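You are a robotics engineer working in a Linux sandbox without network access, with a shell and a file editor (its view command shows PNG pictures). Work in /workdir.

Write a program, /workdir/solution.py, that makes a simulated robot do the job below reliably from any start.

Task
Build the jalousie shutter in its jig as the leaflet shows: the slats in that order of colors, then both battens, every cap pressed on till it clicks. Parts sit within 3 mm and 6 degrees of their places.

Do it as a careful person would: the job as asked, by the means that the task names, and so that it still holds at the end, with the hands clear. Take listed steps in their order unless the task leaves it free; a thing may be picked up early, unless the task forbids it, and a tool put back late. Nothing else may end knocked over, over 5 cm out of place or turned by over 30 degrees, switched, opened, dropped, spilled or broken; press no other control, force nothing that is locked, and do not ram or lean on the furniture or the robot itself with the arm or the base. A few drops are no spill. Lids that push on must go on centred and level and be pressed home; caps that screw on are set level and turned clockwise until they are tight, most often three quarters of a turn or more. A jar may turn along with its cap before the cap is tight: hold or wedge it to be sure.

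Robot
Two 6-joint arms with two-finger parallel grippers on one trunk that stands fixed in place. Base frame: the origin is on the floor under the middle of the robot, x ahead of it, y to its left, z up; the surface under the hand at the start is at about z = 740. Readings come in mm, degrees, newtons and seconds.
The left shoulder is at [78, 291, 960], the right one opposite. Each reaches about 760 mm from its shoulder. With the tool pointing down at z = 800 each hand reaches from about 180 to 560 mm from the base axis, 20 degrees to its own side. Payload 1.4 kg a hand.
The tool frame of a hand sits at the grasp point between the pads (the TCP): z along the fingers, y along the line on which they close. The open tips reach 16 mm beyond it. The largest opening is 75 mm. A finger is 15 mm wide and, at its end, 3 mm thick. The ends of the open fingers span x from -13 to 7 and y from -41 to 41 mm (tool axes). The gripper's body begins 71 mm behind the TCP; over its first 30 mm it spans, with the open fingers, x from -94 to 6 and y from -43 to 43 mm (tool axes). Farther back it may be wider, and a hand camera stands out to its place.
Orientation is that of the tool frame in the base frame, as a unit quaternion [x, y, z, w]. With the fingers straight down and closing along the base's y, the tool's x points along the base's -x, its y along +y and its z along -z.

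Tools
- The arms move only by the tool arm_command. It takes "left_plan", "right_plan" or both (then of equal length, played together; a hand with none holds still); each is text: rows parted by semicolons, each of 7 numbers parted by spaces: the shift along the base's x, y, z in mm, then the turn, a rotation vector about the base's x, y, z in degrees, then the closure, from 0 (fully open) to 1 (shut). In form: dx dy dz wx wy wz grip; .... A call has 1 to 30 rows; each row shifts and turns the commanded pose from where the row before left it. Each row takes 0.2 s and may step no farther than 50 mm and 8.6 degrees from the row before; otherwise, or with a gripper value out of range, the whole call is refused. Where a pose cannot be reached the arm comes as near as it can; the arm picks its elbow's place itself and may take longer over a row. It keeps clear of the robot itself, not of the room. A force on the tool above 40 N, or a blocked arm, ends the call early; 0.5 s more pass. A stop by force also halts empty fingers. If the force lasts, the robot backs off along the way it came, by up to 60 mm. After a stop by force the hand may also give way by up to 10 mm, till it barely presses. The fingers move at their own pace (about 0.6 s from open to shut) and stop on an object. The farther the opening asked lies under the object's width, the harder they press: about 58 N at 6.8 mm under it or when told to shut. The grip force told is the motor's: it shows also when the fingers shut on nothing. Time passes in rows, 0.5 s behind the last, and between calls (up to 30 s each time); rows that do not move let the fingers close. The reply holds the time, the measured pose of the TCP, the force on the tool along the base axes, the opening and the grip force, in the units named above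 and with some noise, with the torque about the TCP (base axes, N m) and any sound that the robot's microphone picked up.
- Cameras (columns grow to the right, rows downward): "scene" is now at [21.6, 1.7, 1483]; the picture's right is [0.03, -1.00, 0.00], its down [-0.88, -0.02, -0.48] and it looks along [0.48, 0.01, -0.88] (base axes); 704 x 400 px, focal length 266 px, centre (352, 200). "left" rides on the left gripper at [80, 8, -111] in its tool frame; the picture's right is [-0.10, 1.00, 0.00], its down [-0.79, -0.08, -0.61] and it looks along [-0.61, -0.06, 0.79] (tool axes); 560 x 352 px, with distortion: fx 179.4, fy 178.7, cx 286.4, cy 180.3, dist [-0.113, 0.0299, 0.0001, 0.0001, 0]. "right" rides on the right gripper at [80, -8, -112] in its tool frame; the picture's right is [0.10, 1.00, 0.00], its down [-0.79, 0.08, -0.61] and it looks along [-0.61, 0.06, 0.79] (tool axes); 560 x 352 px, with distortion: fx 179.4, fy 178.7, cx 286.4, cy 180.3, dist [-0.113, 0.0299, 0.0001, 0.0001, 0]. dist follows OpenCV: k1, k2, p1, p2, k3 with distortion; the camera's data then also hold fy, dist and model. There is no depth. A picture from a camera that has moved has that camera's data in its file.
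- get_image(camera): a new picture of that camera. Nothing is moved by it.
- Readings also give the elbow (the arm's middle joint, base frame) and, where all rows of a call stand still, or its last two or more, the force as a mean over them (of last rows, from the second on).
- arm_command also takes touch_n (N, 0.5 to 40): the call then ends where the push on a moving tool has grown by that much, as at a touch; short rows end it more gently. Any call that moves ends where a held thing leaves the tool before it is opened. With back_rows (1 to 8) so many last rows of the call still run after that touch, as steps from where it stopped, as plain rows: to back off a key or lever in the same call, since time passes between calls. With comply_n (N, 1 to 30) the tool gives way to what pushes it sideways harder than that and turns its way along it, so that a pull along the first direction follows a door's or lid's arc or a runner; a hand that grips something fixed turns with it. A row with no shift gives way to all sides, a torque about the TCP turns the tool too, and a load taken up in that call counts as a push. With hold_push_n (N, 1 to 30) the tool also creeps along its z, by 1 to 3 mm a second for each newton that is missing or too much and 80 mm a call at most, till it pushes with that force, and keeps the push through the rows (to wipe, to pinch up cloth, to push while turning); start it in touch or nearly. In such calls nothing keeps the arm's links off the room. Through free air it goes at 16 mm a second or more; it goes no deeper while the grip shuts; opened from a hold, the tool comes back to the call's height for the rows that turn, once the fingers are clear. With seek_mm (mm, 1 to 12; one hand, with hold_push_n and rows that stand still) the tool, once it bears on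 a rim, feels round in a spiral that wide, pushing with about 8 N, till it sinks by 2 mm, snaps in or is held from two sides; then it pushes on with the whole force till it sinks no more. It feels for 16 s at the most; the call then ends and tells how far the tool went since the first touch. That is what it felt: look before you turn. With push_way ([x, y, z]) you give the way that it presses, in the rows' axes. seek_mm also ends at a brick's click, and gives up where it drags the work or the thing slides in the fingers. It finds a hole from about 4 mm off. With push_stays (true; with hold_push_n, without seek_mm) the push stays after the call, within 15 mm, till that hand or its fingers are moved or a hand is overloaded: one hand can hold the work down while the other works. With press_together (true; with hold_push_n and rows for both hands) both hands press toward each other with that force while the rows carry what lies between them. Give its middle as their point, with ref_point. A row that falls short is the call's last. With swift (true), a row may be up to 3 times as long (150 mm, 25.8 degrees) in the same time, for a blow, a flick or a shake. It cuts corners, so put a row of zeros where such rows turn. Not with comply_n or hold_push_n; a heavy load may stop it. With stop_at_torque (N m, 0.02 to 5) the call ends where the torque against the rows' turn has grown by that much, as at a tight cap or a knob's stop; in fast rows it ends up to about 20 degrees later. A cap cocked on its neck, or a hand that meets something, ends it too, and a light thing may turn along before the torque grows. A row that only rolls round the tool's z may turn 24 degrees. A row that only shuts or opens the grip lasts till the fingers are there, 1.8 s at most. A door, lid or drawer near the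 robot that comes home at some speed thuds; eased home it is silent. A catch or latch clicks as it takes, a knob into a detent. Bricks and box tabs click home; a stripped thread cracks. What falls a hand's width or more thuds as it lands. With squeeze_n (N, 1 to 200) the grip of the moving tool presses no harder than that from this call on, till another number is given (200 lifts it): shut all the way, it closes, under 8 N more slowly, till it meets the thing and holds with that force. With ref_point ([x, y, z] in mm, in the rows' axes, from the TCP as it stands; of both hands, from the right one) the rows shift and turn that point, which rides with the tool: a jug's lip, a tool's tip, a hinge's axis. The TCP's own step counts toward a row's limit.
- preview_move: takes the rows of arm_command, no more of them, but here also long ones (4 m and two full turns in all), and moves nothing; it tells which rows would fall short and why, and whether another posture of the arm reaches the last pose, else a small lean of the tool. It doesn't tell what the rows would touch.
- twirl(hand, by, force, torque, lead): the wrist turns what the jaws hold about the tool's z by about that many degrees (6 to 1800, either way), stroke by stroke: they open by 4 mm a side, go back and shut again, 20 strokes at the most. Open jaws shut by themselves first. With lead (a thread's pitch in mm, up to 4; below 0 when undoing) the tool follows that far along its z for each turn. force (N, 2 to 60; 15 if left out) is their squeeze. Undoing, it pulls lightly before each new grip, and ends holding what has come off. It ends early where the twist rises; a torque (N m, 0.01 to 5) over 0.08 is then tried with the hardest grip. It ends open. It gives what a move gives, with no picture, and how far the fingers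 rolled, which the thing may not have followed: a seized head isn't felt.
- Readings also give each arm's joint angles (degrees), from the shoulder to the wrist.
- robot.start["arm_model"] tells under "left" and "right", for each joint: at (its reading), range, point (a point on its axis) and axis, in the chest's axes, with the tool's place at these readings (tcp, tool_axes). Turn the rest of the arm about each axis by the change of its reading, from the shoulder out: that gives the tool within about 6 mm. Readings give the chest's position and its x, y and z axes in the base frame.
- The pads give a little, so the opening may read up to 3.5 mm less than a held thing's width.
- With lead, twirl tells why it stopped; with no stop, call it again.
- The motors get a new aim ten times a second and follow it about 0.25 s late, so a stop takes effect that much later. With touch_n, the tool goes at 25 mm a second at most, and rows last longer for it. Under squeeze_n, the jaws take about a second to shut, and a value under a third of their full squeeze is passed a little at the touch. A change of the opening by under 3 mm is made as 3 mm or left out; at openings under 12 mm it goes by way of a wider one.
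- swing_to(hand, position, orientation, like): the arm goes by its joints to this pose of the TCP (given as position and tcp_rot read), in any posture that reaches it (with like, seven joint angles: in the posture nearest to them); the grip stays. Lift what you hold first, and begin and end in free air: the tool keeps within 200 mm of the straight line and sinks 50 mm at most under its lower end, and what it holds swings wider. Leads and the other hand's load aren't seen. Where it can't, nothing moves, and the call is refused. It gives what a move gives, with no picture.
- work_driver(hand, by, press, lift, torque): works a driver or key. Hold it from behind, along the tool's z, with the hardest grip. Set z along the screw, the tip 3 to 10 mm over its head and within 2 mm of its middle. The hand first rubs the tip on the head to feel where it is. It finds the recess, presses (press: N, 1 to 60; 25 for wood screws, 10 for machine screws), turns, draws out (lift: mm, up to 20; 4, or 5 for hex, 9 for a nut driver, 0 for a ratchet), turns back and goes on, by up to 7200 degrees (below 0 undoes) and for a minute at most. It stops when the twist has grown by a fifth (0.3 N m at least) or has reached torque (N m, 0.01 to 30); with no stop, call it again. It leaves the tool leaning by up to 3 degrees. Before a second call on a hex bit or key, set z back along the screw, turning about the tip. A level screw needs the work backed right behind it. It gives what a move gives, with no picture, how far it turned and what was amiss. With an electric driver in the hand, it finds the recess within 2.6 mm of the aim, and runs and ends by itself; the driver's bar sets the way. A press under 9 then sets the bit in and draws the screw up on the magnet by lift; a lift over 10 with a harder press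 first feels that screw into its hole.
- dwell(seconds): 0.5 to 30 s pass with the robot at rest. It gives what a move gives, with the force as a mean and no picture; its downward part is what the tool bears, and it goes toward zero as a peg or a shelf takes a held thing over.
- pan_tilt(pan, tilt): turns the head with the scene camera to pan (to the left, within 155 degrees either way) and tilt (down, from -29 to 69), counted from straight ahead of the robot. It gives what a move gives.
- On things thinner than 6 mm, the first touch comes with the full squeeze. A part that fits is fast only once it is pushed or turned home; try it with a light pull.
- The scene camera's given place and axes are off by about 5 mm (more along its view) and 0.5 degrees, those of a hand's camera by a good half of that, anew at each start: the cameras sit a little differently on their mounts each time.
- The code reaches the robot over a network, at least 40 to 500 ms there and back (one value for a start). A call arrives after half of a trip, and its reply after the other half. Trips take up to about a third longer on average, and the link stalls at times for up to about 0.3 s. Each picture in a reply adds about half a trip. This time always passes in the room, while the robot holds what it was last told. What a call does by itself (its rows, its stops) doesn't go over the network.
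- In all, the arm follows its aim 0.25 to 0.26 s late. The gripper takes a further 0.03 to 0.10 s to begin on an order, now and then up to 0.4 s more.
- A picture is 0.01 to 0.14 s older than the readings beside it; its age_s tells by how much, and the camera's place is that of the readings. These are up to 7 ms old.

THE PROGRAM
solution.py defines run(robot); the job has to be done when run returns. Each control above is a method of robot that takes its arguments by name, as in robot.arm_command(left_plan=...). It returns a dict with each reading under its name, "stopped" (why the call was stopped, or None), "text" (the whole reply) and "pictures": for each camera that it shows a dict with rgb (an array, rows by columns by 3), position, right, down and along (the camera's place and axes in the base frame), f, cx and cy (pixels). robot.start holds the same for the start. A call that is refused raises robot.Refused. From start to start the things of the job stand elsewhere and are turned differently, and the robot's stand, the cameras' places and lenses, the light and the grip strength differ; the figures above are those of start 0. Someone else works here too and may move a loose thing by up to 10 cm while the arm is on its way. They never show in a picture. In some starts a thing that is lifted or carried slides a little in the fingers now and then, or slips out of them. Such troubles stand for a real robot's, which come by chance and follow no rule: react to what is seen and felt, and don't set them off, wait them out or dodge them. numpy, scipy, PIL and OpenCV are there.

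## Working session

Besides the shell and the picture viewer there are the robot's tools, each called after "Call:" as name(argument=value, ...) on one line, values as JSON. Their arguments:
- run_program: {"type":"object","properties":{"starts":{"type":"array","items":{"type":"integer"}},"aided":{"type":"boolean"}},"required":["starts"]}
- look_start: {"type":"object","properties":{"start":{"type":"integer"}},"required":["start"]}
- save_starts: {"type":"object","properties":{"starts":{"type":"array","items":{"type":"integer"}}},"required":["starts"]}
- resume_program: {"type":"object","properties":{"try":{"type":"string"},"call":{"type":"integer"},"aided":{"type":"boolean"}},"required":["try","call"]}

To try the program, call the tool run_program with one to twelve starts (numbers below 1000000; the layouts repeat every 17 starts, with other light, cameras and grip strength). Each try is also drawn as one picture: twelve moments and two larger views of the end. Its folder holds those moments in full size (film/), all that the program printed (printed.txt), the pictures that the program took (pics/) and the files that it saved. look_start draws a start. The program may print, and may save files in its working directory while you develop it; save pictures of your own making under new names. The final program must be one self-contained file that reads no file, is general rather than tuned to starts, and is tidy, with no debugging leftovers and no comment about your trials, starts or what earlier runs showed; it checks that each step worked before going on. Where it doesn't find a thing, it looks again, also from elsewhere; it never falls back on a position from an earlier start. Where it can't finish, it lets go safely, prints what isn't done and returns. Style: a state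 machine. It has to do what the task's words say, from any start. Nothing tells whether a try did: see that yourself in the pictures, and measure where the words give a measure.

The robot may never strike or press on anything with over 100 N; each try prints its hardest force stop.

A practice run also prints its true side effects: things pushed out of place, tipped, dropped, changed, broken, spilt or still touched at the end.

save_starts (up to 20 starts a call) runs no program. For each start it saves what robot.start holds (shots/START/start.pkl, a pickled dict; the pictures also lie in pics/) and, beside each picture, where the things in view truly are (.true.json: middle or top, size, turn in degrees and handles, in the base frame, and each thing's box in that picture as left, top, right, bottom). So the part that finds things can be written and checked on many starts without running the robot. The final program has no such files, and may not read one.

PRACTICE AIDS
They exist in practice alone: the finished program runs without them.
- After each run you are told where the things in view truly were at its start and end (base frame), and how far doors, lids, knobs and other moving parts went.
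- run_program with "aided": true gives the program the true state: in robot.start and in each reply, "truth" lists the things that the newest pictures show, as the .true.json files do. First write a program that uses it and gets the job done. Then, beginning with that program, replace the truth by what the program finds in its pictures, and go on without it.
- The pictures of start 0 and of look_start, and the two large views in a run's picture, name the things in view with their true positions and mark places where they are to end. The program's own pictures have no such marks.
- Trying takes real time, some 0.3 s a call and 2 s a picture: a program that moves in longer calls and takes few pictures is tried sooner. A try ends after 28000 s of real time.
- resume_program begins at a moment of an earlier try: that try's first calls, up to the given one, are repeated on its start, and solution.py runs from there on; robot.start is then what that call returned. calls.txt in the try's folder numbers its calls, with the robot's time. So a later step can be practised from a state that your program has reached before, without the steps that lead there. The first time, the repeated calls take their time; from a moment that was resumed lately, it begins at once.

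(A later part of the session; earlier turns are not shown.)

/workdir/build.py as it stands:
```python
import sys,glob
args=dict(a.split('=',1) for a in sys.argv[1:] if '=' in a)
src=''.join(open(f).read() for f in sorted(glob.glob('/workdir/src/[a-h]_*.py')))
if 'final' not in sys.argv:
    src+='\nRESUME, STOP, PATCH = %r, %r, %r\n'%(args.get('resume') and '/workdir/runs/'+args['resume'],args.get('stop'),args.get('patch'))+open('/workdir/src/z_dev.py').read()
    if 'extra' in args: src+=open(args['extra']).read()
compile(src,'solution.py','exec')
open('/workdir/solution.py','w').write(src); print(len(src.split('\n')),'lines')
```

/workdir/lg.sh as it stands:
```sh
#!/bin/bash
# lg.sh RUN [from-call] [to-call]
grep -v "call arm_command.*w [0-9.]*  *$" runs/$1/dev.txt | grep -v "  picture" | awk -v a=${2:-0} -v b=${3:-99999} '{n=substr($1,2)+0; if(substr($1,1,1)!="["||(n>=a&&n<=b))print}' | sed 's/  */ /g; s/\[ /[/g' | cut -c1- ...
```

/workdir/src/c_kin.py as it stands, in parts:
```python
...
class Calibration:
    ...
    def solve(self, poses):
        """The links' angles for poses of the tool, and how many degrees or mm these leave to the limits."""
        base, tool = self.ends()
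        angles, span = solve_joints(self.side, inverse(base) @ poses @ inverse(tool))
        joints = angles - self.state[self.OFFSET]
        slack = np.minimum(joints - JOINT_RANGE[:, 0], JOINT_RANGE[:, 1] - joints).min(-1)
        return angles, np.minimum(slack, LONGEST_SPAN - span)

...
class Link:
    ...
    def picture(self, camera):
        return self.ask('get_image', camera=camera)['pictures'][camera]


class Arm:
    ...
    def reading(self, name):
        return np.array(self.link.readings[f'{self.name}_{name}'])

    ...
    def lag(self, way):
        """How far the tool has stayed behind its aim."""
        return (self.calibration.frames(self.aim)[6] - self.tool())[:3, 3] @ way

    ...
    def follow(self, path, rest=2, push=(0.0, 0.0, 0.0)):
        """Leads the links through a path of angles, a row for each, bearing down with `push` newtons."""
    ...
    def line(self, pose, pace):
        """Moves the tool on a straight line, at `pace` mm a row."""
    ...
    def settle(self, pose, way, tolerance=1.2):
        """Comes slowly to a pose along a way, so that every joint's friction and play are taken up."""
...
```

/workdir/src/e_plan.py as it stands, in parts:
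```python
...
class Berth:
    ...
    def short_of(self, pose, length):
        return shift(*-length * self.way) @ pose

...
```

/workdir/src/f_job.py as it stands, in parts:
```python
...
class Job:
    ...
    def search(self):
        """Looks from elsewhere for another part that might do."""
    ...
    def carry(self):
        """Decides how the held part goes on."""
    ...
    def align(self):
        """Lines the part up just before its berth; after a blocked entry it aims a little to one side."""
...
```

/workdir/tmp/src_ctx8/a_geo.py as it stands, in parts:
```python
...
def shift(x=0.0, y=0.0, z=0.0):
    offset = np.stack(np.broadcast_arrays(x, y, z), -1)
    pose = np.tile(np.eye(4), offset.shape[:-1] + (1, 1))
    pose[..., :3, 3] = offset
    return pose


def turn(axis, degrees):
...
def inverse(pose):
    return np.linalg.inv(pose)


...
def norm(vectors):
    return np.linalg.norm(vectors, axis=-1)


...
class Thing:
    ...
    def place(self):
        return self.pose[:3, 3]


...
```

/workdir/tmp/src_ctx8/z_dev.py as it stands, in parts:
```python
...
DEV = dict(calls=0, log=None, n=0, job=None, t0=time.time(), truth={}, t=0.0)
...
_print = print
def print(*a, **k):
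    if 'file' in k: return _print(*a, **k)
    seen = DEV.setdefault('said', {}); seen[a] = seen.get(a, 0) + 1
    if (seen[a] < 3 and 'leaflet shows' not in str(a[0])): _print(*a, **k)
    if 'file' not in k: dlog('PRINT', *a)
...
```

Call:
run_program(starts=[102,103,104,105,106,107,108,109], aided=true)

```text
start 102: the program ran to its end; ended at 1369 s after 554 calls; force stops 0; side effects: none; picture: runs/027_start102/film.png
truly, at the start (base frame, mm): blue slat middle [510.0, 336.0, 771.0], turned -79.0 degrees; yellow slat middle [481.0, 493.0, 771.0], turned -79.0 degrees; red slat middle [503.0, 375.0, 771.0], turned -79.0 degrees; yellow slat middle [518.0, 297.0, 771.0], turned -79.0 degrees; blue slat middle [488.0, 454.0, 771.0], turned -79.0 degrees; red slat middle [495.0, 415.0, 771.0], turned -79.0 degrees; green batten middle [579.0, -150.0, 744.0], turned -6.0 degrees; green batten middle [600.0, -235.0, 744.0], turned 0.0 degrees; brass dome cap middle [488.0, -429.0, 747.0], turned -158.0 degrees; brass dome cap middle [440.0, -284.0, 747.0], turned 88.0 degrees; brass dome cap middle [265.0, -111.0, 747.0], turned -110.0 degrees; brass dome cap middle [533.0, -291.0, 747.0], turned -156.0 degrees; slat holder middle [499.0, 395.0, 751.0], turned -79.0 degrees
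truly, at the end (base frame, mm): blue slat middle [544.0, 171.0, 765.0], turned -90.0 degrees; yellow slat middle [545.0, 63.0, 765.0], turned -90.0 degrees; red slat middle [545.0, 99.0, 765.0], turned -90.0 degrees; yellow slat middle [544.0, 135.0, 765.0], turned -90.0 degrees; blue slat middle [545.0, 27.0, 765.0], turned -90.0 degrees; red slat middle [545.0, -9.0, 765.0], turned 90.0 degrees; green batten middle [628.0, 81.0, 792.0], turned -90.0 degrees; green batten middle [463.0, 79.0, 792.0], turned 90.0 degrees; brass dome cap middle [463.0, -30.0, 803.0], turned -176.0 degrees; brass dome cap middle [628.0, 190.0, 803.0], turned 26.0 degrees; brass dome cap middle [463.0, 190.0, 803.0], turned -10.0 degrees; slat holder middle [499.0, 394.0, 751.0], turned -79.0 degrees; yellow fork post middle [600.0, -725.0, 835.0], turned -90.0 degrees
press: cap 1 does not click
align: the part is not seen in the hand
present: the part is not seen in the hand
press: cap 1 does not go over its pin
the shutter is built
real 1947 s, robot 1369 s, calls 554

start 103: the program ran to its end; ended at 1398 s after 508 calls; force stops 0; side effects: none; picture: runs/027_start103/film.png
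truly, at the start (base frame, mm): blue slat middle [455.0, 443.0, 771.0], turned -69.0 degrees; yellow slat middle [397.0, 592.0, 771.0], turned -69.0 degrees; red slat middle [441.0, 480.0, 771.0], turned -69.0 degrees; yellow slat middle [470.0, 405.0, 771.0], turned -69.0 degrees; blue slat middle [412.0, 554.0, 771.0], turned -69.0 degrees; red slat middle [426.0, 517.0, 771.0], turned -69.0 degrees; green batten middle [620.0, -46.0, 744.0], turned -2.0 degrees; green batten middle [630.0, -134.0, 744.0], turned -176.0 degrees; brass dome cap middle [497.0, -248.0, 747.0], turned -2.0 degrees; brass dome cap middle [540.0, -219.0, 747.0], turned 98.0 degrees; brass dome cap middle [614.0, -216.0, 747.0], turned 29.0 degrees; brass dome cap middle [444.0, -236.0, 747.0], turned 10.0 degrees; slat holder middle [434.0, 498.0, 751.0], turned -69.0 degrees; shutter frame middle [545.0, 180.0, 773.0], turned -90.0 degrees; yellow fork post middle [600.0, -625.0, 835.0], turned -90.0 degrees; yellow fork post middle [600.0, -685.0, 835.0], turned -90.0 degrees
truly, at the end (base frame, mm): blue slat middle [546.0, 271.0, 765.0], turned -90.0 degrees; yellow slat middle [545.0, 163.0, 765.0], turned -90.0 degrees; red slat middle [545.0, 199.0, 765.0], turned -90.0 degrees; yellow slat middle [546.0, 235.0, 765.0], turned -90.0 degrees; blue slat middle [545.0, 127.0, 765.0], turned -90.0 degrees; red slat middle [546.0, 91.0, 765.0], turned -90.0 degrees; green batten middle [628.0, 180.0, 792.0], turned -90.0 degrees; green batten middle [463.0, 180.0, 792.0], turned -90.0 degrees; brass dome cap middle [463.0, 70.0, 803.0], turned 153.0 degrees; brass dome cap middle [463.0, 290.0, 803.0], turned -155.0 degrees; slat holder middle [434.0, 498.0, 751.0], turned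 -69.0 degrees; yellow fork post middle [600.0, -625.0, 835.0], turned -90.0 degrees; yellow fork post middle [600.0, -685.0, 835.0], turned -90.0 degrees
present: the part is not seen in the hand
present: the part is not seen in the hand
align: the hand has no room with the part as it sits
the shutter is built
real 1838 s, robot 1398 s, calls 508

start 104: the program ran to its end; ended at 1300 s after 523 calls; force stops 0; side effects: none; picture: runs/027_start104/film.png
truly, at the start (base frame, mm): blue slat middle [484.0, 327.0, 771.0], turned -101.0 degrees; yellow slat middle [513.0, 484.0, 771.0], turned -101.0 degrees; red slat middle [491.0, 366.0, 771.0], turned -101.0 degrees; yellow slat middle [477.0, 288.0, 771.0], turned -101.0 degrees; blue slat middle [506.0, 445.0, 771.0], turned -101.0 degrees; red slat middle [499.0, 405.0, 771.0], turned -101.0 degrees; green batten middle [540.0, -298.0, 744.0], turned 171.0 degrees; green batten middle [673.0, -221.0, 744.0], turned -180.0 degrees; brass dome cap middle [412.0, -204.0, 747.0], turned 105.0 degrees; brass dome cap middle [616.0, -389.0, 747.0], turned -56.0 degrees; brass dome cap middle [353.0, -80.0, 747.0], turned -165.0 degrees; brass dome cap middle [433.0, -139.0, 747.0], turned -177.0 degrees; slat holder middle [495.0, 386.0, 751.0], turned -101.0 degrees
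truly, at the end (base frame, mm): blue slat middle [545.0, 171.0, 765.0], turned -90.0 degrees; yellow slat middle [546.0, 63.0, 765.0], turned -90.0 degrees; red slat middle [546.0, 99.0, 765.0], turned -90.0 degrees; yellow slat middle [547.0, 135.0, 765.0], turned -90.0 degrees; blue slat middle [546.0, 27.0, 765.0], turned -90.0 degrees; red slat middle [547.0, -9.0, 765.0], turned 90.0 degrees; green batten middle [628.0, 81.0, 792.0], turned 90.0 degrees; green batten middle [464.0, 81.0, 792.0], turned -90.0 degrees; brass dome cap middle [463.0, 191.0, 803.0], turned -152.0 degrees; brass dome cap middle [628.0, -29.0, 803.0], turned -11.0 degrees; brass dome cap middle [628.0, 191.0, 803.0], turned -72.0 degrees; slat holder middle [495.0, 386.0, 751.0], turned -101.0 degrees; yellow fork post middle [600.0, -725.0, 835.0], turned -90.0 degrees
align: the part is not seen in the hand
the shutter is built
real 1776 s, robot 1300 s, calls 523

start 105: the program ran to its end; ended at 1384 s after 541 calls; force stops 0; side effects: none; picture: runs/027_start105/film.png
truly, at the start (base frame, mm): blue slat middle [446.0, 404.0, 771.0], turned -101.0 degrees; yellow slat middle [476.0, 561.0, 771.0], turned -101.0 degrees; red slat middle [454.0, 443.0, 771.0], turned -101.0 degrees; yellow slat middle [439.0, 364.0, 771.0], turned -101.0 degrees; blue slat middle [468.0, 522.0, 771.0], turned -101.0 degrees; red slat middle [461.0, 482.0, 771.0], turned -101.0 degrees; green batten middle [628.0, -76.0, 744.0], turned 3.0 degrees; green batten middle [535.0, -160.0, 744.0], turned -2.0 degrees; brass dome cap middle [547.0, -259.0, 747.0], turned 142.0 degrees; brass dome cap middle [328.0, -125.0, 747.0], turned -122.0 degrees; shutter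 frame middle [595.0, 130.0, 773.0], turned -90.0 degrees; slat holder middle [457.0, 463.0, 751.0], turned -101.0 degrees
truly, at the end (base frame, mm): blue slat middle [594.0, 221.0, 765.0], turned -90.0 degrees; yellow slat middle [594.0, 113.0, 765.0], turned -90.0 degrees; red slat middle [594.0, 149.0, 765.0], turned -90.0 degrees; yellow slat middle [594.0, 185.0, 765.0], turned -90.0 degrees; blue slat middle [594.0, 77.0, 765.0], turned -90.0 degrees; red slat middle [594.0, 41.0, 765.0], turned -90.0 degrees; green batten middle [512.0, 130.0, 792.0], turned 90.0 degrees; green batten middle [677.0, 131.0, 792.0], turned 90.0 degrees; brass dome cap middle [677.0, 240.0, 803.0], turned -28.0 degrees; brass dome cap middle [512.0, 20.0, 803.0], turned -9.0 degrees; brass dome cap middle [677.0, 20.0, 803.0], turned -32.0 degrees; brass dome cap middle [512.0, 240.0, 803.0], turned -148.0 degrees; slat holder middle [457.0, 463.0, 751.0], turned -101.0 degrees
press: the part is not seen in the hand
align: the part is not seen in the hand
present: the part is not seen in the hand
the shutter is built
real 1914 s, robot 1384 s, calls 541

start 106: the program ran to its end; ended at 1546 s after 601 calls; force stops 0; side effects: none; picture: runs/027_start106/film.png
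truly, at the start (base frame, mm): blue slat middle [423.0, 427.0, 771.0], turned -127.0 degrees; yellow slat middle [520.0, 554.0, 771.0], turned -127.0 degrees; red slat middle [447.0, 458.0, 771.0], turned -127.0 degrees; yellow slat middle [398.0, 395.0, 771.0], turned -127.0 degrees; blue slat middle [496.0, 522.0, 771.0], turned -127.0 degrees; red slat middle [471.0, 490.0, 771.0], turned -127.0 degrees; green batten middle [382.0, -308.0, 744.0], turned -178.0 degrees; green batten middle [429.0, -130.0, 744.0], turned 179.0 degrees; brass dome cap middle [628.0, -338.0, 747.0], turned -180.0 degrees; brass dome cap middle [751.0, -140.0, 747.0], turned -138.0 degrees; brass dome cap middle [574.0, -197.0, 747.0], turned -137.0 degrees; brass dome cap middle [375.0, -9.0, 747.0], turned 62.0 degrees; shutter frame middle [595.0, 130.0, 773.0], turned -90.0 degrees; slat holder middle [459.0, 474.0, 751.0], turned -127.0 degrees
truly, at the end (base frame, mm): blue slat middle [595.0, 77.0, 765.0], turned -90.0 degrees; yellow slat middle [595.0, 113.0, 765.0], turned -90.0 degrees; red slat middle [595.0, 41.0, 765.0], turned -90.0 degrees; yellow slat middle [595.0, 185.0, 765.0], turned -90.0 degrees; blue slat middle [596.0, 221.0, 765.0], turned -90.0 degrees; red slat middle [595.0, 149.0, 765.0], turned -90.0 degrees; green batten middle [513.0, 130.0, 792.0], turned -90.0 degrees; green batten middle [678.0, 131.0, 792.0], turned -90.0 degrees; brass dome cap middle [513.0, 20.0, 803.0], turned -124.0 degrees; brass dome cap middle [513.0, 240.0, 803.0], turned -105.0 degrees; brass dome cap middle [678.0, 240.0, 803.0], turned 55.0 degrees; brass dome cap middle [678.0, 20.0, 803.0], turned 124.0 degrees; slat holder middle [459.0, 474.0, 751.0], turned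 -127.0 degrees; yellow fork post middle [650.0, -675.0, 835.0], turned -90.0 degrees
pick: stopped in row 8 (right hand): the held thing left the tool; the commanded pose is now the measured one
press: cap 1 does not go over its pin
press: cap 1 does not go over its pin
press: cap 2 does not go over its pin
the shutter is built
real 2108 s, robot 1546 s, calls 601

start 107: the program ran to its end; ended at 1805 s after 659 calls; force stops 0; side effects: none; picture: runs/027_start107/film.png
truly, at the start (base frame, mm): blue slat middle [508.0, 323.0, 771.0], turned -77.0 degrees; yellow slat middle [471.0, 479.0, 771.0], turned -77.0 degrees; red slat middle [499.0, 362.0, 771.0], turned -77.0 degrees; yellow slat middle [517.0, 284.0, 771.0], turned -77.0 degrees; blue slat middle [481.0, 440.0, 771.0], turned -77.0 degrees; red slat middle [490.0, 401.0, 771.0], turned -77.0 degrees; green batten middle [548.0, -175.0, 744.0], turned 171.0 degrees; green batten middle [697.0, -286.0, 744.0], turned -175.0 degrees; brass dome cap middle [591.0, -397.0, 747.0], turned -122.0 degrees; brass dome cap middle [627.0, -456.0, 747.0], turned 86.0 degrees; brass dome cap middle [544.0, -408.0, 747.0], turned 21.0 degrees; brass dome cap middle [669.0, -384.0, 747.0], turned 29.0 degrees; slat holder middle [494.0, 381.0, 751.0], turned -77.0 degrees
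truly, at the end (base frame, mm): blue slat middle [594.0, 121.0, 765.0], turned -90.0 degrees; yellow slat middle [595.0, 85.0, 765.0], turned -90.0 degrees; red slat middle [595.0, -59.0, 765.0], turned -90.0 degrees; yellow slat middle [595.0, 13.0, 765.0], turned 90.0 degrees; blue slat middle [595.0, -23.0, 765.0], turned 90.0 degrees; red slat middle [594.0, 49.0, 765.0], turned -90.0 degrees; green batten middle [677.0, 30.0, 792.0], turned -90.0 degrees; green batten middle [512.0, 30.0, 792.0], turned -90.0 degrees; brass dome cap middle [513.0, -80.0, 803.0], turned -30.0 degrees; brass dome cap middle [678.0, -79.0, 803.0], turned 119.0 degrees; brass dome cap middle [677.0, 141.0, 803.0], turned -144.0 degrees; brass dome cap middle [512.0, 140.0, 803.0], turned 98.0 degrees; slat holder middle [494.0, 381.0, 751.0], turned -77.0 degrees
insert: slat 4 does not go in
insert: slat 4 does not go in
insert: the far batten does not go in
insert: the far batten has not gone in at both ends
insert: the far batten does not go in
pick: the part is not where it was seen
the shutter is built
real 2683 s, robot 1805 s, calls 659

start 108: the program ran to its end; ended at 1441 s after 548 calls; force stops 0; side effects: none; picture: runs/027_start108/film.png
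truly, at the start (base frame, mm): blue slat middle [503.0, 231.0, 771.0], turned -79.0 degrees; yellow slat middle [473.0, 388.0, 771.0], turned -79.0 degrees; red slat middle [495.0, 271.0, 771.0], turned -79.0 degrees; yellow slat middle [511.0, 192.0, 771.0], turned -79.0 degrees; blue slat middle [480.0, 349.0, 771.0], turned -79.0 degrees; red slat middle [488.0, 310.0, 771.0], turned -79.0 degrees; green batten middle [609.0, -254.0, 744.0], turned 0.0 degrees; green batten middle [536.0, -315.0, 744.0], turned -1.0 degrees; brass dome cap middle [418.0, -389.0, 747.0], turned 72.0 degrees; brass dome cap middle [401.0, -101.0, 747.0], turned 85.0 degrees; brass dome cap middle [522.0, -388.0, 747.0], turned 58.0 degrees; slat holder middle [492.0, 290.0, 751.0], turned -79.0 degrees
truly, at the end (base frame, mm): blue slat middle [545.0, -73.0, 765.0], turned 90.0 degrees; yellow slat middle [545.0, 35.0, 765.0], turned -90.0 degrees; red slat middle [545.0, -1.0, 765.0], turned -90.0 degrees; yellow slat middle [545.0, -37.0, 765.0], turned -90.0 degrees; blue slat middle [545.0, 71.0, 765.0], turned -90.0 degrees; red slat middle [545.0, -109.0, 765.0], turned 90.0 degrees; green batten middle [627.0, -20.0, 792.0], turned 90.0 degrees; green batten middle [463.0, -20.0, 792.0], turned 90.0 degrees; brass dome cap middle [462.0, -130.0, 803.0], turned 177.0 degrees; brass dome cap middle [463.0, 90.0, 803.0], turned 55.0 degrees; brass dome cap middle [628.0, 90.0, 803.0], turned 126.0 degrees; slat holder middle [492.0, 291.0, 751.0], turned -79.0 degrees
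the shutter is built
real 1829 s, robot 1441 s, calls 548

start 109: the program ran to its end; ended at 1526 s after 586 calls; force stops 0; side effects: none; picture: runs/027_start109/film.png
truly, at the start (base frame, mm): blue slat middle [391.0, 206.0, 771.0], turned -127.0 degrees; yellow slat middle [488.0, 333.0, 771.0], turned -127.0 degrees; red slat middle [416.0, 237.0, 771.0], turned -127.0 degrees; yellow slat middle [367.0, 174.0, 771.0], turned -127.0 degrees; blue slat middle [464.0, 301.0, 771.0], turned -127.0 degrees; red slat middle [440.0, 269.0, 771.0], turned -127.0 degrees; green batten middle [587.0, -317.0, 744.0], turned -5.0 degrees; green batten middle [441.0, -448.0, 744.0], turned -9.0 degrees; brass dome cap middle [460.0, -564.0, 747.0], turned 65.0 degrees; brass dome cap middle [671.0, -414.0, 747.0], turned -39.0 degrees; brass dome cap middle [558.0, -252.0, 747.0], turned -174.0 degrees; slat holder middle [428.0, 253.0, 751.0], turned -127.0 degrees; shutter frame middle [595.0, -70.0, 773.0], turned -90.0 degrees
truly, at the end (base frame, mm): blue slat middle [596.0, 21.0, 765.0], turned 90.0 degrees; yellow slat middle [595.0, -88.0, 765.0], turned 90.0 degrees; red slat middle [594.0, -159.0, 765.0], turned 90.0 degrees; yellow slat middle [595.0, -15.0, 765.0], turned 90.0 degrees; blue slat middle [595.0, -123.0, 765.0], turned 90.0 degrees; red slat middle [595.0, -52.0, 765.0], turned 90.0 degrees; green batten middle [677.0, -70.0, 792.0], turned 90.0 degrees; green batten middle [512.0, -70.0, 792.0], turned 90.0 degrees; brass dome cap middle [677.0, 40.0, 803.0], turned 94.0 degrees; brass dome cap middle [512.0, 40.0, 803.0], turned 74.0 degrees; brass dome cap middle [677.0, -180.0, 803.0], turned -19.0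 degrees; brass dome cap middle [512.0, -180.0, 803.0], turned 170.0 degrees; slat holder middle [428.0, 253.0, 751.0], turned -127.0 degrees
align: the hand has no room with the part as it sits
align: the part is not seen in the hand
the shutter is built
real 2110 s, robot 1526 s, calls 586
```

```bash
cd /workdir; for s in 102 103 104 105 106 107 108 109; do echo "== $s"; grep "PRINT" runs/027_start$s/dev.txt | grep -v leaflet | sed 's/ [0-9]*s\/[0-9]*s\] PRINT/]/' | cut -c1-70 | tr '\n' ';'; echo; done; ls runs/027_start103/film | tr '\n' ' '
```

```text
== 102
[371] press: cap 1 does not click;[381] align: the part is not seen in the hand;[387] present: the part is not seen in the hand;[423] press: cap 1 does not go over its pin;[554] the shutter is built;
== 103
[384] present: the part is not seen in the hand;[425] present: the part is not seen in the hand;[466] align: the hand has no room with the part as it sits;[508] the shutter is built;
== 104
[498] align: the part is not seen in the hand;[523] the shutter is built;
== 105
[427] press: the part is not seen in the hand;[440] align: the part is not seen in the hand;[446] present: the part is not seen in the hand;[541] the shutter is built;
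== 106
[262] pick: stopped in row 8 (right hand): the held thing left the too;[389] press: cap 1 does not go over its pin;[404] press: cap 1 does not go over its pin;[420] press: cap 1 does not go over its pin;[510] press: cap 2 does not go over its pin;[601] the shutter is built;
== 107
[223] insert: slat 4 does not go in;[237] insert: slat 4 does not go in;[373] insert: the far batten does not go in;[406] insert: the far batten has not gone in at both ends;[421] insert: the far batten does not go in;[590] pick: the part is not where it was seen;[659] the shutter is built;
== 108
[548] the shutter is built;
== 109
[404] align: the hand has no room with the part as it sits;[532] align: the part is not seen in the hand;[586] the shutter is built;
00_0s.png 01_52s.png 02_124s.png 03_195s.png 04_309s.png 05_446s.png 06_597s.png 07_753s.png 08_908s.png 09_1045s.png 10_1216s.png 11_1398s.png 
```

View /workdir/runs/027_start103/film.png

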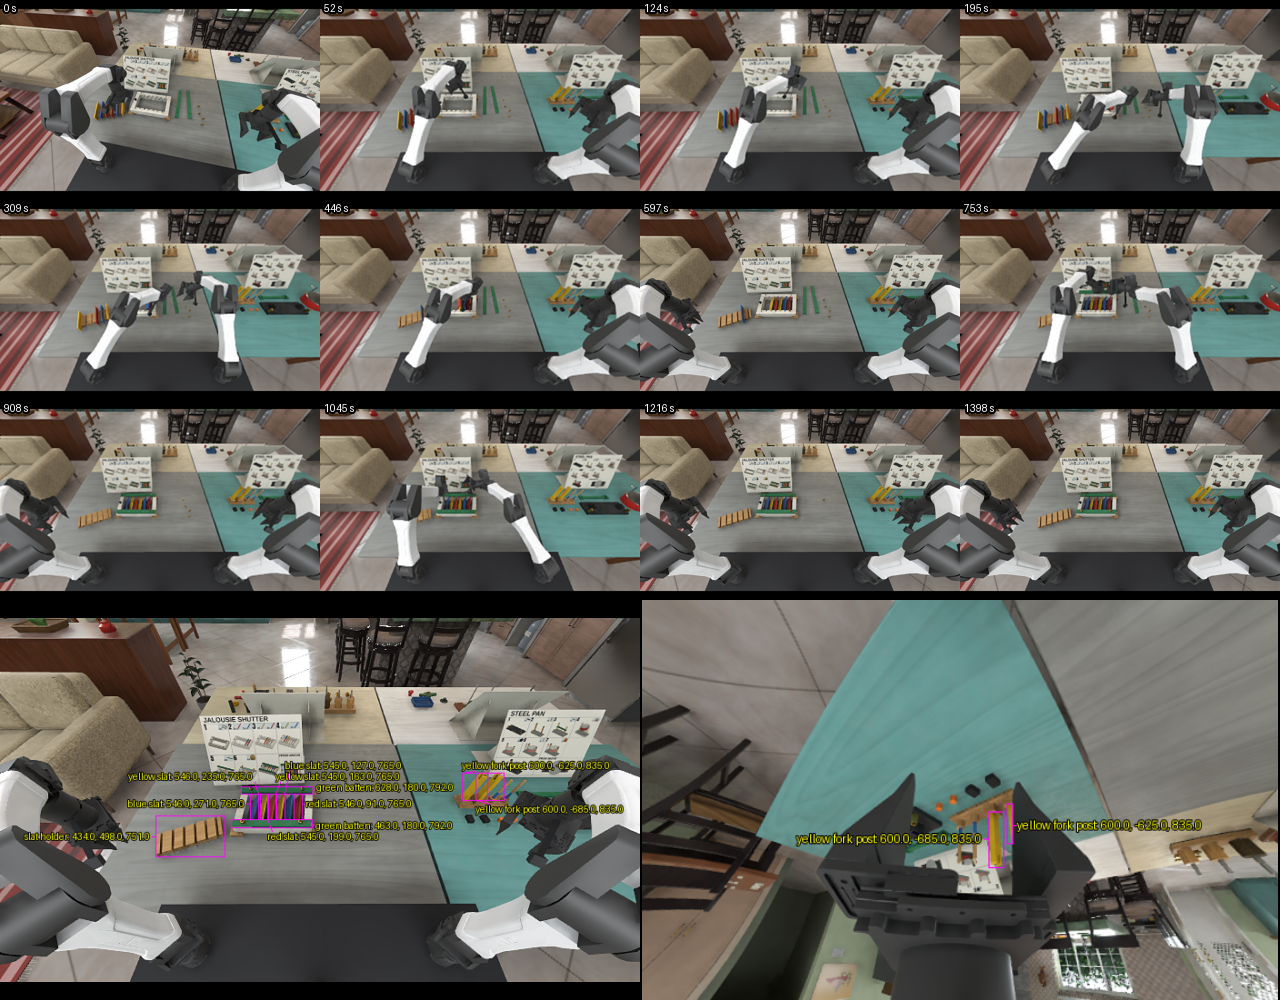

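```bash
cd /workdir; f(){ ./lg.sh 027_start$1 $2 $3 | grep -v " Frame n\| Pin n" | sed 's/ sd .*//; s/ [0-9]*s\/[0-9]*s\]/]/' | cut -c1-150; }; f 102 355 387; echo; f 105 412 446
```

```text
[355] f221 Cap n=31 share=0.76 merit=0.55 [(15, 23), (16, 18)] moved [-0.37 -0.28 0.92 -0.03 -0.15 0. ]
[355] f222 Cap n=32 share=0.80 merit=0.58 [(15, 22), (17, 18)] moved [-0.39 -0.26 0.98 0.16 -0.93 0.01]
[355] locate True [80.3 -110.7 98.9] truth err [0.3 0.3 -0.1] in berth axes [-2.16 -0.73 35.91 -0.17 -0.31 -0.06]
[355] STATE align cap 1 right
[358] settled right [-0.03 0.36 0.74 -0.02 -0.32 -0.01] q [27. 61. 56. 19. 94. 0.]
[360] f226 Cap n=27 share=0.73 merit=0.53 [(13, 19), (14, 18)] moved [0.02 -0.03 0.89 0.06 0.04 0. ]
[360] f227 Cap n=28 share=0.76 merit=0.54 [(13, 19), (15, 18)] moved [-0.01 -0.04 1.02 0.34 -0.58 0. ]
[360] locate True [82.6 -109.8 75.5] truth err [0.6 0.2 0.5] in berth axes [0.05 0.18 12.5 0.03 -0.26 -0.09]
[360] STATE press cap 1 right
[361] line end right [1.71 -0.37 6. -0.02 -0.55 -0.32]
[365] f231 Cap n=20 share=0.71 merit=0.52 [(7, 12), (12, 16)] moved [0.16 0.08 1.87 -0.02 0.15 0.01]
[365] f232 Cap n=22 share=0.79 merit=0.58 [(7, 10), (15, 18)] moved [-0.36 -0.18 1.79 -1.52 3.84 0.03]
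[365] locate True [86.4 -108.8 68.9] truth err [1.4 0.2 1.9] in berth axes [3.89 1.21 5.91 -1.46 2.91 -0.4 ]
[371] PRINT press: cap 1 does not click
[371] STATE recover cap 1 right
[372] line end left [-3.11 -1.45 1.05 -0.27 -0.05 -0.25]
[373] line end right [2.94 -3.61 0.97 -0.2 -0.39 -0.81]
[373] STATE carry cap 1 right
[373] STATE present cap 1 right
[378] f237 Cap n=21 share=0.70 merit=0.48 [(6, 14), (15, 16)] moved [-0.38 -0.06 0.64 -0.3 -0.15 -0.05]
[378] f238 Cap n=21 share=0.70 merit=0.48 [(6, 14), (15, 16)] moved [-0.37 -0.04 0.58 -1.24 0.24 -0.1 ]
[378] locate True [83.2 -111.4 96.9] truth err [0.2 0.6 2.9] in berth axes [1.33 -0.8 33.97 -0.09 -0.36 -0.23]
[378] STATE align cap 1 right
[379] settled right [0.17 0.29 0.35 0.47 -0.32 0.02] q [22. 57. 75. -4. 75. -12.]
[381] f242 Cap n=13 share=0.39 merit=0.28 [(8, 15), (5, 18)] moved [-0.27 0.09 -0.45 0.02 0.01 -0.01]
[381] f243 Cap n=17 share=0.50 merit=0.36 [(5, 16), (10, 18)] moved [-0.7 -0.42 -1.08 0.49 -0.53 -0.03]
[381] locate False [82. -110.6 74.3] truth err [-0. 0.4 2.3] in berth axes [0.11 -0.07 11.4 0.5 -0.28 -0.08]
[381] PRINT align: the part is not seen in the hand
[381] STATE recover cap 1 right
[382] line end right [0.87 -0.77 1.62 -0.02 -0.04 -0.26]
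[382] STATE carry cap 1 right
[382] STATE present cap 1 right
[387] f248 Cap n=16 share=0.48 merit=0.33 [(5, 17), (11, 16)] moved [1.21 0.12 -0.18 0.06 0.09 0.02]
[387] f249 Cap n=16 share=0.48 merit=0.33 [(5, 17), (11, 16)] moved [1.21 0.15 -0.26 -0.12 0.84 0.04]
[387] locate False [82.4 -109.2 95.6] truth err [0.4 -0.2 2.6] in berth axes [-0.05 0.81 32.6 -0.11 0.31 -0.11]
[387] PRINT present: the part is not seen in the hand
[387] STATE recover cap 1 right
[387] STATE carry cap 1 right
[387] STATE relay cap 1 right
[387] STATE set_down the table right

[412] f255 Cap n=26 share=1.00 merit=1.00 [(25, 26)] moved [0.14 0.17 -0.07 -0.01 -0.01 -0. ]
[412] locate True [124.2 -317.4 6.7] truth err [1.2 -0.4 -0.3]
[413] settled right [0.64 -0.47 1.18 -0.02 -0.07 0.08] q [9. 74. 49. 8. 88. 0.]
[415] line end right [0.32 0.42 2.14 -0.06 0.02 0.1 ]
[415] STATE carry cap 3 right
[415] STATE present cap 3 right
[419] f260 Cap n=25 share=0.57 merit=0.45 [(12, 24), (14, 20)] moved [-0.75 -2.09 0.69 -0.16 -0.07 0.01]
[419] f261 Cap n=27 share=0.61 merit=0.44 [(14, 24), (13, 20)] moved [-0.76 -2.08 0.65 -0.92 -0.01 0.03]
[419] locate True [-84.2 -111.8 97.6] truth err [-0.2 -0.8 1.6] in berth axes [-1.68 -1.77 34.56 -0.23 -0.22 0.46]
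[419] STATE align cap 3 right
[420] settled right [-0.64 0.03 -0.93 -0.33 0.4 0.01] q [28. 45. 90. 4. 61. -25.]
[422] f265 Cap n=28 share=0.82 merit=0.76 [(18, 24), (9, 10)] moved [0.33 0.48 -0.87 0.07 -0.21 -0. ]
[422] locate True [-82.9 -110. 71.9] truth err [0.1 -0. 0.9] in berth axes [-0.44 -0.02 8.89 -0.24 0.12 0.02]
[422] STATE press cap 3 right
[423] line end right [0.19 1. 6.23 0.62 -0.32 0.36]
[427] f269 Cap n=9 share=0.29 merit=0.20 [(8, 21), (1, 10)] moved [-0.4 -0.75 1.64 -0.05 0.15 0. ]
[427] f270 Cap n=12 share=0.48 merit=0.33 [(5, 17), (4, 8)] moved [-0.75 -1.83 2.32 -2.82 1.22 -0.03]
[427] locate False [-81.1 -106.8 67.5] truth err [0.9 0.2 -0.5] in berth axes [1.4 3.19 4.49 1.27 -0.9 0.89]
[427] PRINT press: the part is not seen in the hand
[427] STATE recover cap 3 right
[428] line end right [-0.55 2.09 3.47 0.87 -0.13 0.78]
[428] STATE carry cap 3 right
[428] STATE present cap 3 right
[433] f275 Cap n=24 share=0.60 merit=0.54 [(12, 22), (13, 18)] moved [-0.04 0.04 3.8 -0.31 0.02 -0. ]
[433] f276 Cap n=25 share=0.62 merit=0.55 [(12, 22), (12, 18)] moved [0.06 0.2 3.71 -4.01 1.51 0.08]
[433] locate True [-84.1 -107.5 101.6] truth err [-0.1 0.5 3.6] in berth axes [-1.56 2.52 38.61 0.31 0.48 0.61]
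[433] STATE align cap 3 right
[438] settled right [2.45 0.59 2.33 0.22 -0.56 -0.09] q [28. 45. 91. 2. 61. -25.]
[440] f280 Cap n=4 share=0.31 merit=0.21 [(4, 13)] moved [-0.03 -0.06 0.06 0. 0.01 -0. ]
[440] f281 Cap n=6 share=0.55 merit=0.41 [(7, 11)] moved [-0.12 -0.27 0.06 -0.25 0.09 -0. ]
[440] locate False [-79.3 -110.7 77.8] truth err [0.7 1.3 2.8] in berth axes [3.16 -0.72 14.77 0.48 -0.8 -0.16]
[440] PRINT align: the part is not seen in the hand
[440] STATE recover cap 3 right
[441] line end right [-2.67 1.09 -2.42 -0.34 0.25 0.28]
[441] STATE carry cap 3 right
[441] STATE present cap 3 right
[446] f286 Cap n=17 share=0.42 merit=0.29 [(11, 22), (4, 18)] moved [-0.75 -0.9 0.79 -0.1 0.23 0.02]
[446] f287 Cap n=21 share=0.54 merit=0.38 [(11, 21), (9, 18)] moved [-1.36 -1.53 0.5 -4.21 4.3 0.05]
[446] locate False [-87.8 -110.5 90.6] truth err [0.2 0.5 3.6] in berth axes [-4.69 0.13 27.67 -0.61 1.01 0.31]
[446] PRINT present: the part is not seen in the hand
[446] STATE recover cap 3 right
```

```bash
cd /workdir; cat tmp/capsum.py | head -40; python3 tmp/capsum.py cap 027_start102 027_start103 027_start104 027_start105 027_start106 027_start107 027_start108 027_start109 | cut -c1-200
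```

```text
import re,sys
# last measure before each press/insert of caps and battens, and the outcome
for run in sys.argv[2:]:
    L=open(f'/workdir/runs/{run}/dev.txt').read().split('\n'); fits=[]; loc=''; pins=[]; settled=''
    for i,l in enumerate(L):
        l=re.sub(r' +',' ',l).replace('[ ','[')
        m=re.search(r' f(\d+) (Cap|Batten|Slat|Pin) n=\d+ share=\S+ merit=(\S+) (\[.*?\]) moved \[(.*?)\]',l)
        if 'picture' in l and (fits or pins) and loc: fits=[];pins=[];loc=''
        if m: (pins if m[2]=='Pin' else fits).append(m)
        if 'locate' in l: loc=l; keep=(fits[:],pins[:],l)
        m=re.search(r'STATE (press|insert) (.*) (\w+)$',l)
        if m and re.search(sys.argv[1],m[2]):
            out=[];lag=''
            for k in L[i+1:i+60]:
                if 'STATE' in k: break
                if 'PRINT' in k: out.append(k.split(': ')[1][-22:])
                if 'line end' in k and not lag: lag=re.sub(r' +',' ',k.split('[')[-1]).split()[:3]
            f,p,lo=keep; b=max(f,key=lambda x:float(x[3]))
            print(run[4:],m[2],m[3][0],'f'+f[0][1],'/'.join(x[3] for x in f),b[4].replace(' ',''),'pin',' '.join(x[4].replace(' ','')[1:-1] for x in p),'err',re.search(r'err (\[.*?\])',lo)[1] if 'err' in lo else '','lag',lag[2] if lag else '',*out)
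start102 cap 1 r f226 0.53/0.54 [(13,19),(15,18)] pin (17,17) (12,17) err [0.6 0.2 0.5] lag 6. cap 1 does not click
start102 cap 1 r f268 0.68 [(13,20),(13,18)] pin (9,10) (7,8) err [0.8 0.5 0.5] lag 6.16 es not go over its pin
start102 cap 1 r f277 0.72 [(12,15),(17,19)] pin (12,16) (15,16) err [0. -0.7 0.8] lag 1.98
start102 cap 2 l f300 0.50/0.54 [(8,22),(16,18)] pin (18,18) (6,8) err [-0.3 -0.5 0.9] lag 1.77
start102 cap 3 r f318 0.42/0.43 [(11,17),(8,14)] pin (9,10) (5,7) err [0.1 0.3 -0.6] lag 1.46
start102 cap 4 l f338 0.41/0.40 [(17,23),(5,16)] pin (14,14) (4,7) err [-0.5 0.4 0.8] lag 1.84
start103 cap 1 l f234 0.76 [(19,20),(15,18)] pin (16,17) (12,13) err [0.6 -0.1 0.1] lag 1.31
start103 cap 2 l f259 0.94 [(21,22),(22,22)] pin (17,17) (16,17) err [0.4 0.2 0.5] lag 1.7
start103 cap 3 r f285 0.41/0.42 [(10,21),(11,14)] pin (9,9) (4,7) err [0.3 0.3 0.2] lag 1.63
start103 cap 4 l f324 0.51/0.50 [(20,23),(5,12)] pin (12,15) (3,6) err [0.1 0.4 -0.7] lag 0.85
start104 cap 1 r f247 0.72 [(20,22),(12,16)] pin (7,8) (5,7) err [-0.4 -1.4 -0.3] lag 0.74
start104 cap 2 l f268 0.74 [(13,19),(14,16)] pin (8,10) (7,9) err [-1. -0.8 1.3] lag 2.08
start104 cap 3 r f289 0.73 [(20,23),(12,16)] pin (8,15) (6,6) err [-0.8 -0.8 -0.4] lag 1.54
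start104 cap 4 l f321 0.54/0.54 [(13,21),(20,22)] pin (10,11) (8,10) err [-1.6 -1. 0.5] lag 4.42
start105 cap 1 l f215 0.81 [(18,21),(17,20)] pin (16,17) (16,17) err [1. 0.2 0.3] lag 1.54
start105 cap 2 l f244 0.63 [(15,20),(18,20)] pin (11,11) (7,9) err [0.9 -0.2 0.3] lag 1.3
start105 cap 3 r f265 0.76 [(18,24),(9,10)] pin (10,15) (9,10) err [0.1 -0. 0.9] lag 6.23 s not seen in the hand
start105 cap 3 l f316 0.67 [(21,21),(9,16)] pin (15,15) (8,10) err [-0.1 -0.1 0.3] lag 1.12
start105 cap 4 r f336 0.50/0.52 [(20,25),(11,20)] pin (15,15) (15,15) err [1.1 0.4 -0.5] lag 1.85
start106 cap 1 l f228 0.57 [(19,23),(16,18)] pin (15,15) (16,17) err [0.6 -0.1 0.6] lag 5.35 es not go over its pin
start106 cap 1 l f237 0.59 [(10,15),(12,18)] pin (10,12) (16,17) err [-1.9 0.6 2.1] lag 5.51 es not go over its pin
start106 cap 1 l f252 0.30/0.43 [(7,7),(8,18)] pin (10,11) (10,13) err [-1.1 0.7 2.9] lag 7.29 es not go over its pin
start106 cap 1 l f270 0.88 [(15,16),(16,18)] pin (16,17) (16,17) err [-0.1 -0.2 0.5] lag 1.31
start106 cap 2 l f301 0.77 [(18,20),(14,18)] pin (13,13) (8,9) err [-0.3 -0.2 0.9] lag 5.8 es not go over its pin
start106 cap 2 l f310 0.95 [(20,20),(17,18)] pin (10,10) (5,8) err [0.2 -0.2 0.6] lag 1.17
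start106 cap 3 r f327 0.73 [(16,19),(14,18)] pin (12,14) (7,8) err [-0.1 0.4 0.6] lag 1.61
start106 cap 4 r f346 0.49/0.52 [(10,20),(21,22)] pin (5,5) (10,10) err [1. 1.1 -0.1] lag 1.78
start107 cap 1 r f333 0.84 [(18,21),(16,18)] pin (12,17) (16,16) err [-0. -0.1 0.4] lag 1.44
start107 cap 2 l f363 0.85 [(21,23),(18,20)] pin (17,17) (12,13) err [-0.1 0.4 0.8] lag 5.36
start107 cap 3 r f395 0.69 [(11,16),(17,18)] pin (9,11) (7,8) err [-0.4 -0.2 0.3] lag 5.1
start107 cap 4 r f417 0.67 [(11,19),(16,18)] pin (12,13) (12,13) err [1. 0.2 0.9] lag 2.33
start108 cap 1 r f239 0.53/0.56 [(11,23),(14,16)] pin (12,13) (8,9) err [0.6 -0.4 0.2] lag 6.2
start108 cap 2 l f260 0.79 [(23,24),(14,18)] pin (17,17) (9,10) err [-0.1 0.5 0.7] lag 1.37
start108 cap 3 r f278 0.42/0.43 [(16,25),(8,14)] pin (9,15) (3,6) err [0.2 0.4 -0.9] lag 1.02
start108 cap 4 l f298 0.43/0.40 [(13,24),(8,16)] pin (11,15) (5,9) err [-0.4 -0.2 0.1] lag 0.66
start109 cap 1 r f286 0.87 [(20,22),(18,20)] pin (17,17) (15,16) err [-0.1 -0.1 0.4] lag 1.82
start109 cap 2 r f305 0.90 [(18,19),(18,18)] pin (16,17) (15,15) err [0.5 -0.2 0.2] lag 1.91
start109 cap 3 r f336 0.60 [(12,24),(11,14)] pin (10,14) (5,8) err [0. 0. 1.2] lag 1.91
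start109 cap 4 r f355 0.46/0.58 [(18,26),(17,22)] pin (13,15) (17,17) err [1. 0.3 -0.6] lag 1.06
```

```bash
cd /workdir; cat > tmp/t61.py <<'EOF'
import re,sys,glob,numpy as np
np.set_printoptions(precision=1,suppress=True,floatmode='fixed')
rows=[]
for d in sorted(sum((glob.glob(f'/workdir/runs/{r}*') for r in sys.argv[1:]),[])):
    L=[re.sub(r' +',' ',l).replace('[ ','[') for l in open(d+'/dev.txt')]
    est=err=st=None; after=False
    for i,l in enumerate(L):
        m=re.search(r'locate True .*truth err \[(.*?)\] in berth axes \[(.*?)\]',l)
        if m: err=np.array(m[1].split(),float); est=np.array(m[2].split(),float); after=False
        m=re.search(r'settled \w+ \[(.*?)\] q \[(.*?)\]',l)
        if m: st=np.array(m[1].split(),float); after=True; q=m[2]
        if 'STATE press' in l and est is not None:
            k=next((x for x in L[i+1:i+5] if 'line end' in x),None)
            if not k: continue
            end=np.array(k.split('[')[-1].strip(']\n').split(),float)
            F=re.search(r'F \[(.*?)\]',L[i+1])[1]
            pre=(st[:2] if after else est[:2])
            rows.append((end[2],d[14:],l.split()[4:6],after,pre,pre-err[:2],end[:2],F))
for r in sorted(rows,key=lambda r:-r[0]): print('%.1f'%r[0],r[1][4:],r[2][0],r[2][1][0],'S' if r[3] else 'M','pre',r[4],'true',r[5],'end',r[6],'F',r[7])
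EOF
python3 tmp/t61.py 027
```

```text
7.3 start106 cap 1 S pre [ 0.3 -0.4] true [ 1.4 -1.1] end [ 2.0 -3.8] F -16.8, 6.7, 7.6
6.2 start105 cap 3 M pre [-0.4 -0.0] true [-0.5 -0.0] end [0.2 1.0] F -4.9, -6.0, 11.3
6.2 start108 cap 1 S pre [-0.1 -0.4] true [-0.7 -0.0] end [0.7 0.5] F -1.0, -0.8, 11.1
6.2 start102 cap 1 S pre [-1.0  0.5] true [-1.8 -0.0] end [0.2 0.3] F 1.8, 0.7, 10.1
6.0 start102 cap 1 M pre [0.1 0.2] true [-0.5 -0.0] end [ 1.7 -0.4] F -1.3, -1.1, 11.5
5.8 start106 cap 2 M pre [ 0.2 -0.2] true [0.5 0.0] end [0.3 0.1] F 1.8, -1.7, 10.1
5.5 start106 cap 1 M pre [-0.4 -0.4] true [ 1.5 -1.0] end [ 1.1 -0.3] F -16.8, 8.5, 9.8
5.4 start107 cap 2 S pre [-1.0  0.1] true [-0.9 -0.3] end [ 0.6 -1.0] F -9.3, 3.1, 8.9
5.3 start106 cap 1 S pre [-0.2  0.1] true [-0.8  0.2] end [ 1.6 -0.6] F -4.4, 1.5, 10.2
5.1 start107 cap 3 M pre [ 0.1 -0.2] true [ 0.5 -0.0] end [-0.1  0.6] F 0.8, -2.9, 13.7
4.4 start104 cap 4 M pre [-0.1 -0.0] true [1.5 1.0] end [0.8 2.2] F -4.4, -1.1, 12.2
2.3 start107 cap 4 M pre [0.5 0.2] true [-0.5  0.0] end [1.1 0.1] F -5.3, -3.8, 5.4
2.1 start104 cap 2 M pre [-0.5  0.2] true [0.5 1.0] end [-0.1 -0.3] F -13.8, 3.0, 2.2
2.0 start102 cap 1 S pre [ 0.6 -1.2] true [ 0.6 -0.5] end [0.3 0.9] F -2.8, -1.2, 6.5
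1.9 start109 cap 2 S pre [-0.3 -0.1] true [-0.8  0.2] end [1.0 0.2] F -4.7, -3.4, 3.2
1.9 start109 cap 3 S pre [0.4 0.3] true [0.4 0.3] end [-0.1  0.4] F -6.7, -1.2, 7.7
1.9 start105 cap 4 S pre [-0.4 -0.2] true [-1.5 -0.6] end [0.5 0.5] F -1.1, -2.1, 4.4
1.8 start102 cap 4 M pre [ 0.0 -0.6] true [ 0.5 -1.0] end [-0.4  1.2] F -0.8, -0.5, 6.0
1.8 start109 cap 1 M pre [ 0.4 -0.1] true [ 0.5 -0.0] end [0.6 0.7] F 0.1, -0.2, 5.7
1.8 start106 cap 4 S pre [-0.3 -0.2] true [-1.3 -1.3] end [0.7 0.1] F 1.4, 1.0, 2.1
1.8 start102 cap 2 M pre [ 0.2 -0.5] true [0.5 0.0] end [-0.5 -0.4] F 1.8, 0.2, 5.0
1.7 start103 cap 2 S pre [0.4 0.1] true [ 0.0 -0.1] end [ 0.2 -0.5] F -1.2, 0.0, 6.3
1.6 start103 cap 3 S pre [-0.2 -0.0] true [-0.5 -0.3] end [-0.0 -0.1] F 5.0, 4.2, 7.1
1.6 start106 cap 3 S pre [0.4 0.2] true [ 0.5 -0.2] end [ 0.4 -0.4] F -0.9, -0.7, 6.3
1.5 start104 cap 3 S pre [-0.1 -0.1] true [0.7 0.7] end [ 0.8 -0.2] F 5.6, 3.3, 5.7
1.5 start105 cap 1 M pre [-0.5  0.2] true [-1.5 -0.0] end [ 0.5 -0.3] F -3.1, 1.4, 2.8
1.5 start102 cap 3 S pre [0.1 0.1] true [-0.0 -0.2] end [ 0.7 -0.2] F 2.9, 1.5, 5.6
1.4 start107 cap 1 M pre [ 0.5 -0.1] true [0.5 0.0] end [0.3 0.4] F -3.3, -1.7, 4.8
1.4 start108 cap 2 M pre [ 0.4 -0.5] true [ 0.5 -1.0] end [ 0.4 -0.3] F -0.5, 0.4, 4.7
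1.3 start103 cap 1 M pre [ 0.1 -0.1] true [-0.5  0.0] end [0.7 0.3] F -6.2, 1.7, 4.6
1.3 start106 cap 1 S pre [0.2 0.3] true [0.3 0.5] end [ 0.3 -0.5] F -16.1, 6.3, 3.8
1.3 start105 cap 2 S pre [0.3 0.2] true [-0.6  0.4] end [0.6 0.3] F 4.2, -2.4, 4.8
1.2 start106 cap 2 S pre [0.3 0.1] true [0.1 0.3] end [ 0.6 -0.3] F -8.5, 0.0, 4.1
1.1 start105 cap 3 M pre [-0.6 -0.1] true [-0.5  0.0] end [ 0.4 -0.4] F -9.1, 5.5, 4.7
1.1 start109 cap 4 S pre [-0.4  0.1] true [-1.4 -0.2] end [-0.2  1.1] F 0.6, -0.1, 4.9
1.0 start108 cap 3 M pre [-0.3  0.4] true [-0.5 -0.0] end [ 0.7 -0.1] F 1.3, 0.8, 6.3
0.8 start103 cap 4 S pre [-0.2  0.5] true [-0.3  0.0] end [0.1 0.3] F 0.0, -0.1, 4.0
0.7 start104 cap 1 S pre [-0.4  0.1] true [0.0 1.5] end [ 0.4 -0.2] F 5.5, 1.9, 5.7
0.7 start108 cap 4 M pre [ 0.1 -0.2] true [0.5 0.0] end [-0.4 -0.6] F -7.9, 3.4, 3.4
```

```bash
cd /workdir; cat > tmp/x6.py <<'EOF'

def trials(job):
    DEV['job'] = job
    crew, arm, berth = job.crew, job.arm, job.berth
    rng = np.random.default_rng(3)
    def truth_z():
        crew.link.picture(arm.name)
        c = [np.array(t['centre']) for t in DEV['last_truth'] or [] if t['name'].endswith('cap')]
        p = min(c, key=lambda p: norm(p - arm.part.place()), default=np.zeros(3))
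        return p - DEV['F'] - carry(inverse(crew.bench.frame.pose), berth.home[None, :3, 3])[0]
    for k, r in enumerate([0, 1.2, 1.2, 1.2, 1.8, 1.8, 1.8, 1.8, 2.4, 2.4, 1.5, 1.5, 0, 0]):
        try:
            job.entries = 0
            job.align()
            off = turn(Z, 137.5 * k)[:3, X] * r
            aimed = shift(*off) @ job.target
            if r: arm.settle(berth.short_of(aimed, berth.entry + 3) @ arm.grip, berth.way, 0.7)
            centre = berth.short_of(aimed, 3.0) @ arm.grip
            arm.line(centre, 1.0)
            out = ['%.1f' % arm.lag(berth.way), str(truth_z()), 'F%.0f' % arm.reading('force')[2]]
            for radius in (1.0, 1.8, 2.6, 3.4):
                if arm.lag(berth.way) < 2.2: break
                circle = turn(Z, np.arange(0, 397, 36))[:, :3, X] * radius
                arm.follow(arm.calibration.solve(shift(*np.vstack([circle, (0, 0, 0)]).T) @ centre)[0])
                out += ['| %.1f' % arm.lag(berth.way), '%.0f' % truth_z()[2]]
            _print(k, off[:2].round(1), *out, crew.link.clicked or '')
            arm.line(berth.short_of(aimed, berth.entry + 9) @ arm.grip, 2.0)
            if crew.link.clicked: break
        except Trouble as e:
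            _print(k, 'trouble', e); break
    job.state = None
EOF
python3 build.py resume=027_start106/ck/$(grep "STATE align cap 1" runs/027_start106/dev.txt | head -1 | sed 's/\[\([0-9]*\).*/\1/').pkl extra=tmp/x6.py "patch=trials(job)"; grep "STATE align cap" runs/027_start106/dev.txt runs/027_start105/dev.txt | cut -c1-90
```

```text
2467 lines
runs/027_start106/dev.txt:[377 974s/1266s] STATE align cap 1 left
runs/027_start106/dev.txt:[396 1019s/1331s] STATE align cap 1 left
runs/027_start106/dev.txt:[411 1055s/1409s] STATE align cap 1 left
runs/027_start106/dev.txt:[448 1159s/1547s] STATE align cap 1 left
runs/027_start106/dev.txt:[502 1304s/1741s] STATE align cap 2 left
runs/027_start106/dev.txt:[518 1342s/1808s] STATE align cap 2 left
runs/027_start106/dev.txt:[554 1429s/1928s] STATE align cap 3 right
runs/027_start106/dev.txt:[586 1509s/2042s] STATE align cap 4 right
runs/027_start105/dev.txt:[333 851s/1176s] STATE align cap 1 left
runs/027_start105/dev.txt:[384 984s/1322s] STATE align cap 2 left
runs/027_start105/dev.txt:[419 1067s/1432s] STATE align cap 3 right
runs/027_start105/dev.txt:[433 1100s/1495s] STATE align cap 3 right
runs/027_start105/dev.txt:[495 1270s/1736s] STATE align cap 3 left
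runs/027_start105/dev.txt:[526 1346s/1850s] STATE align cap 4 right
```

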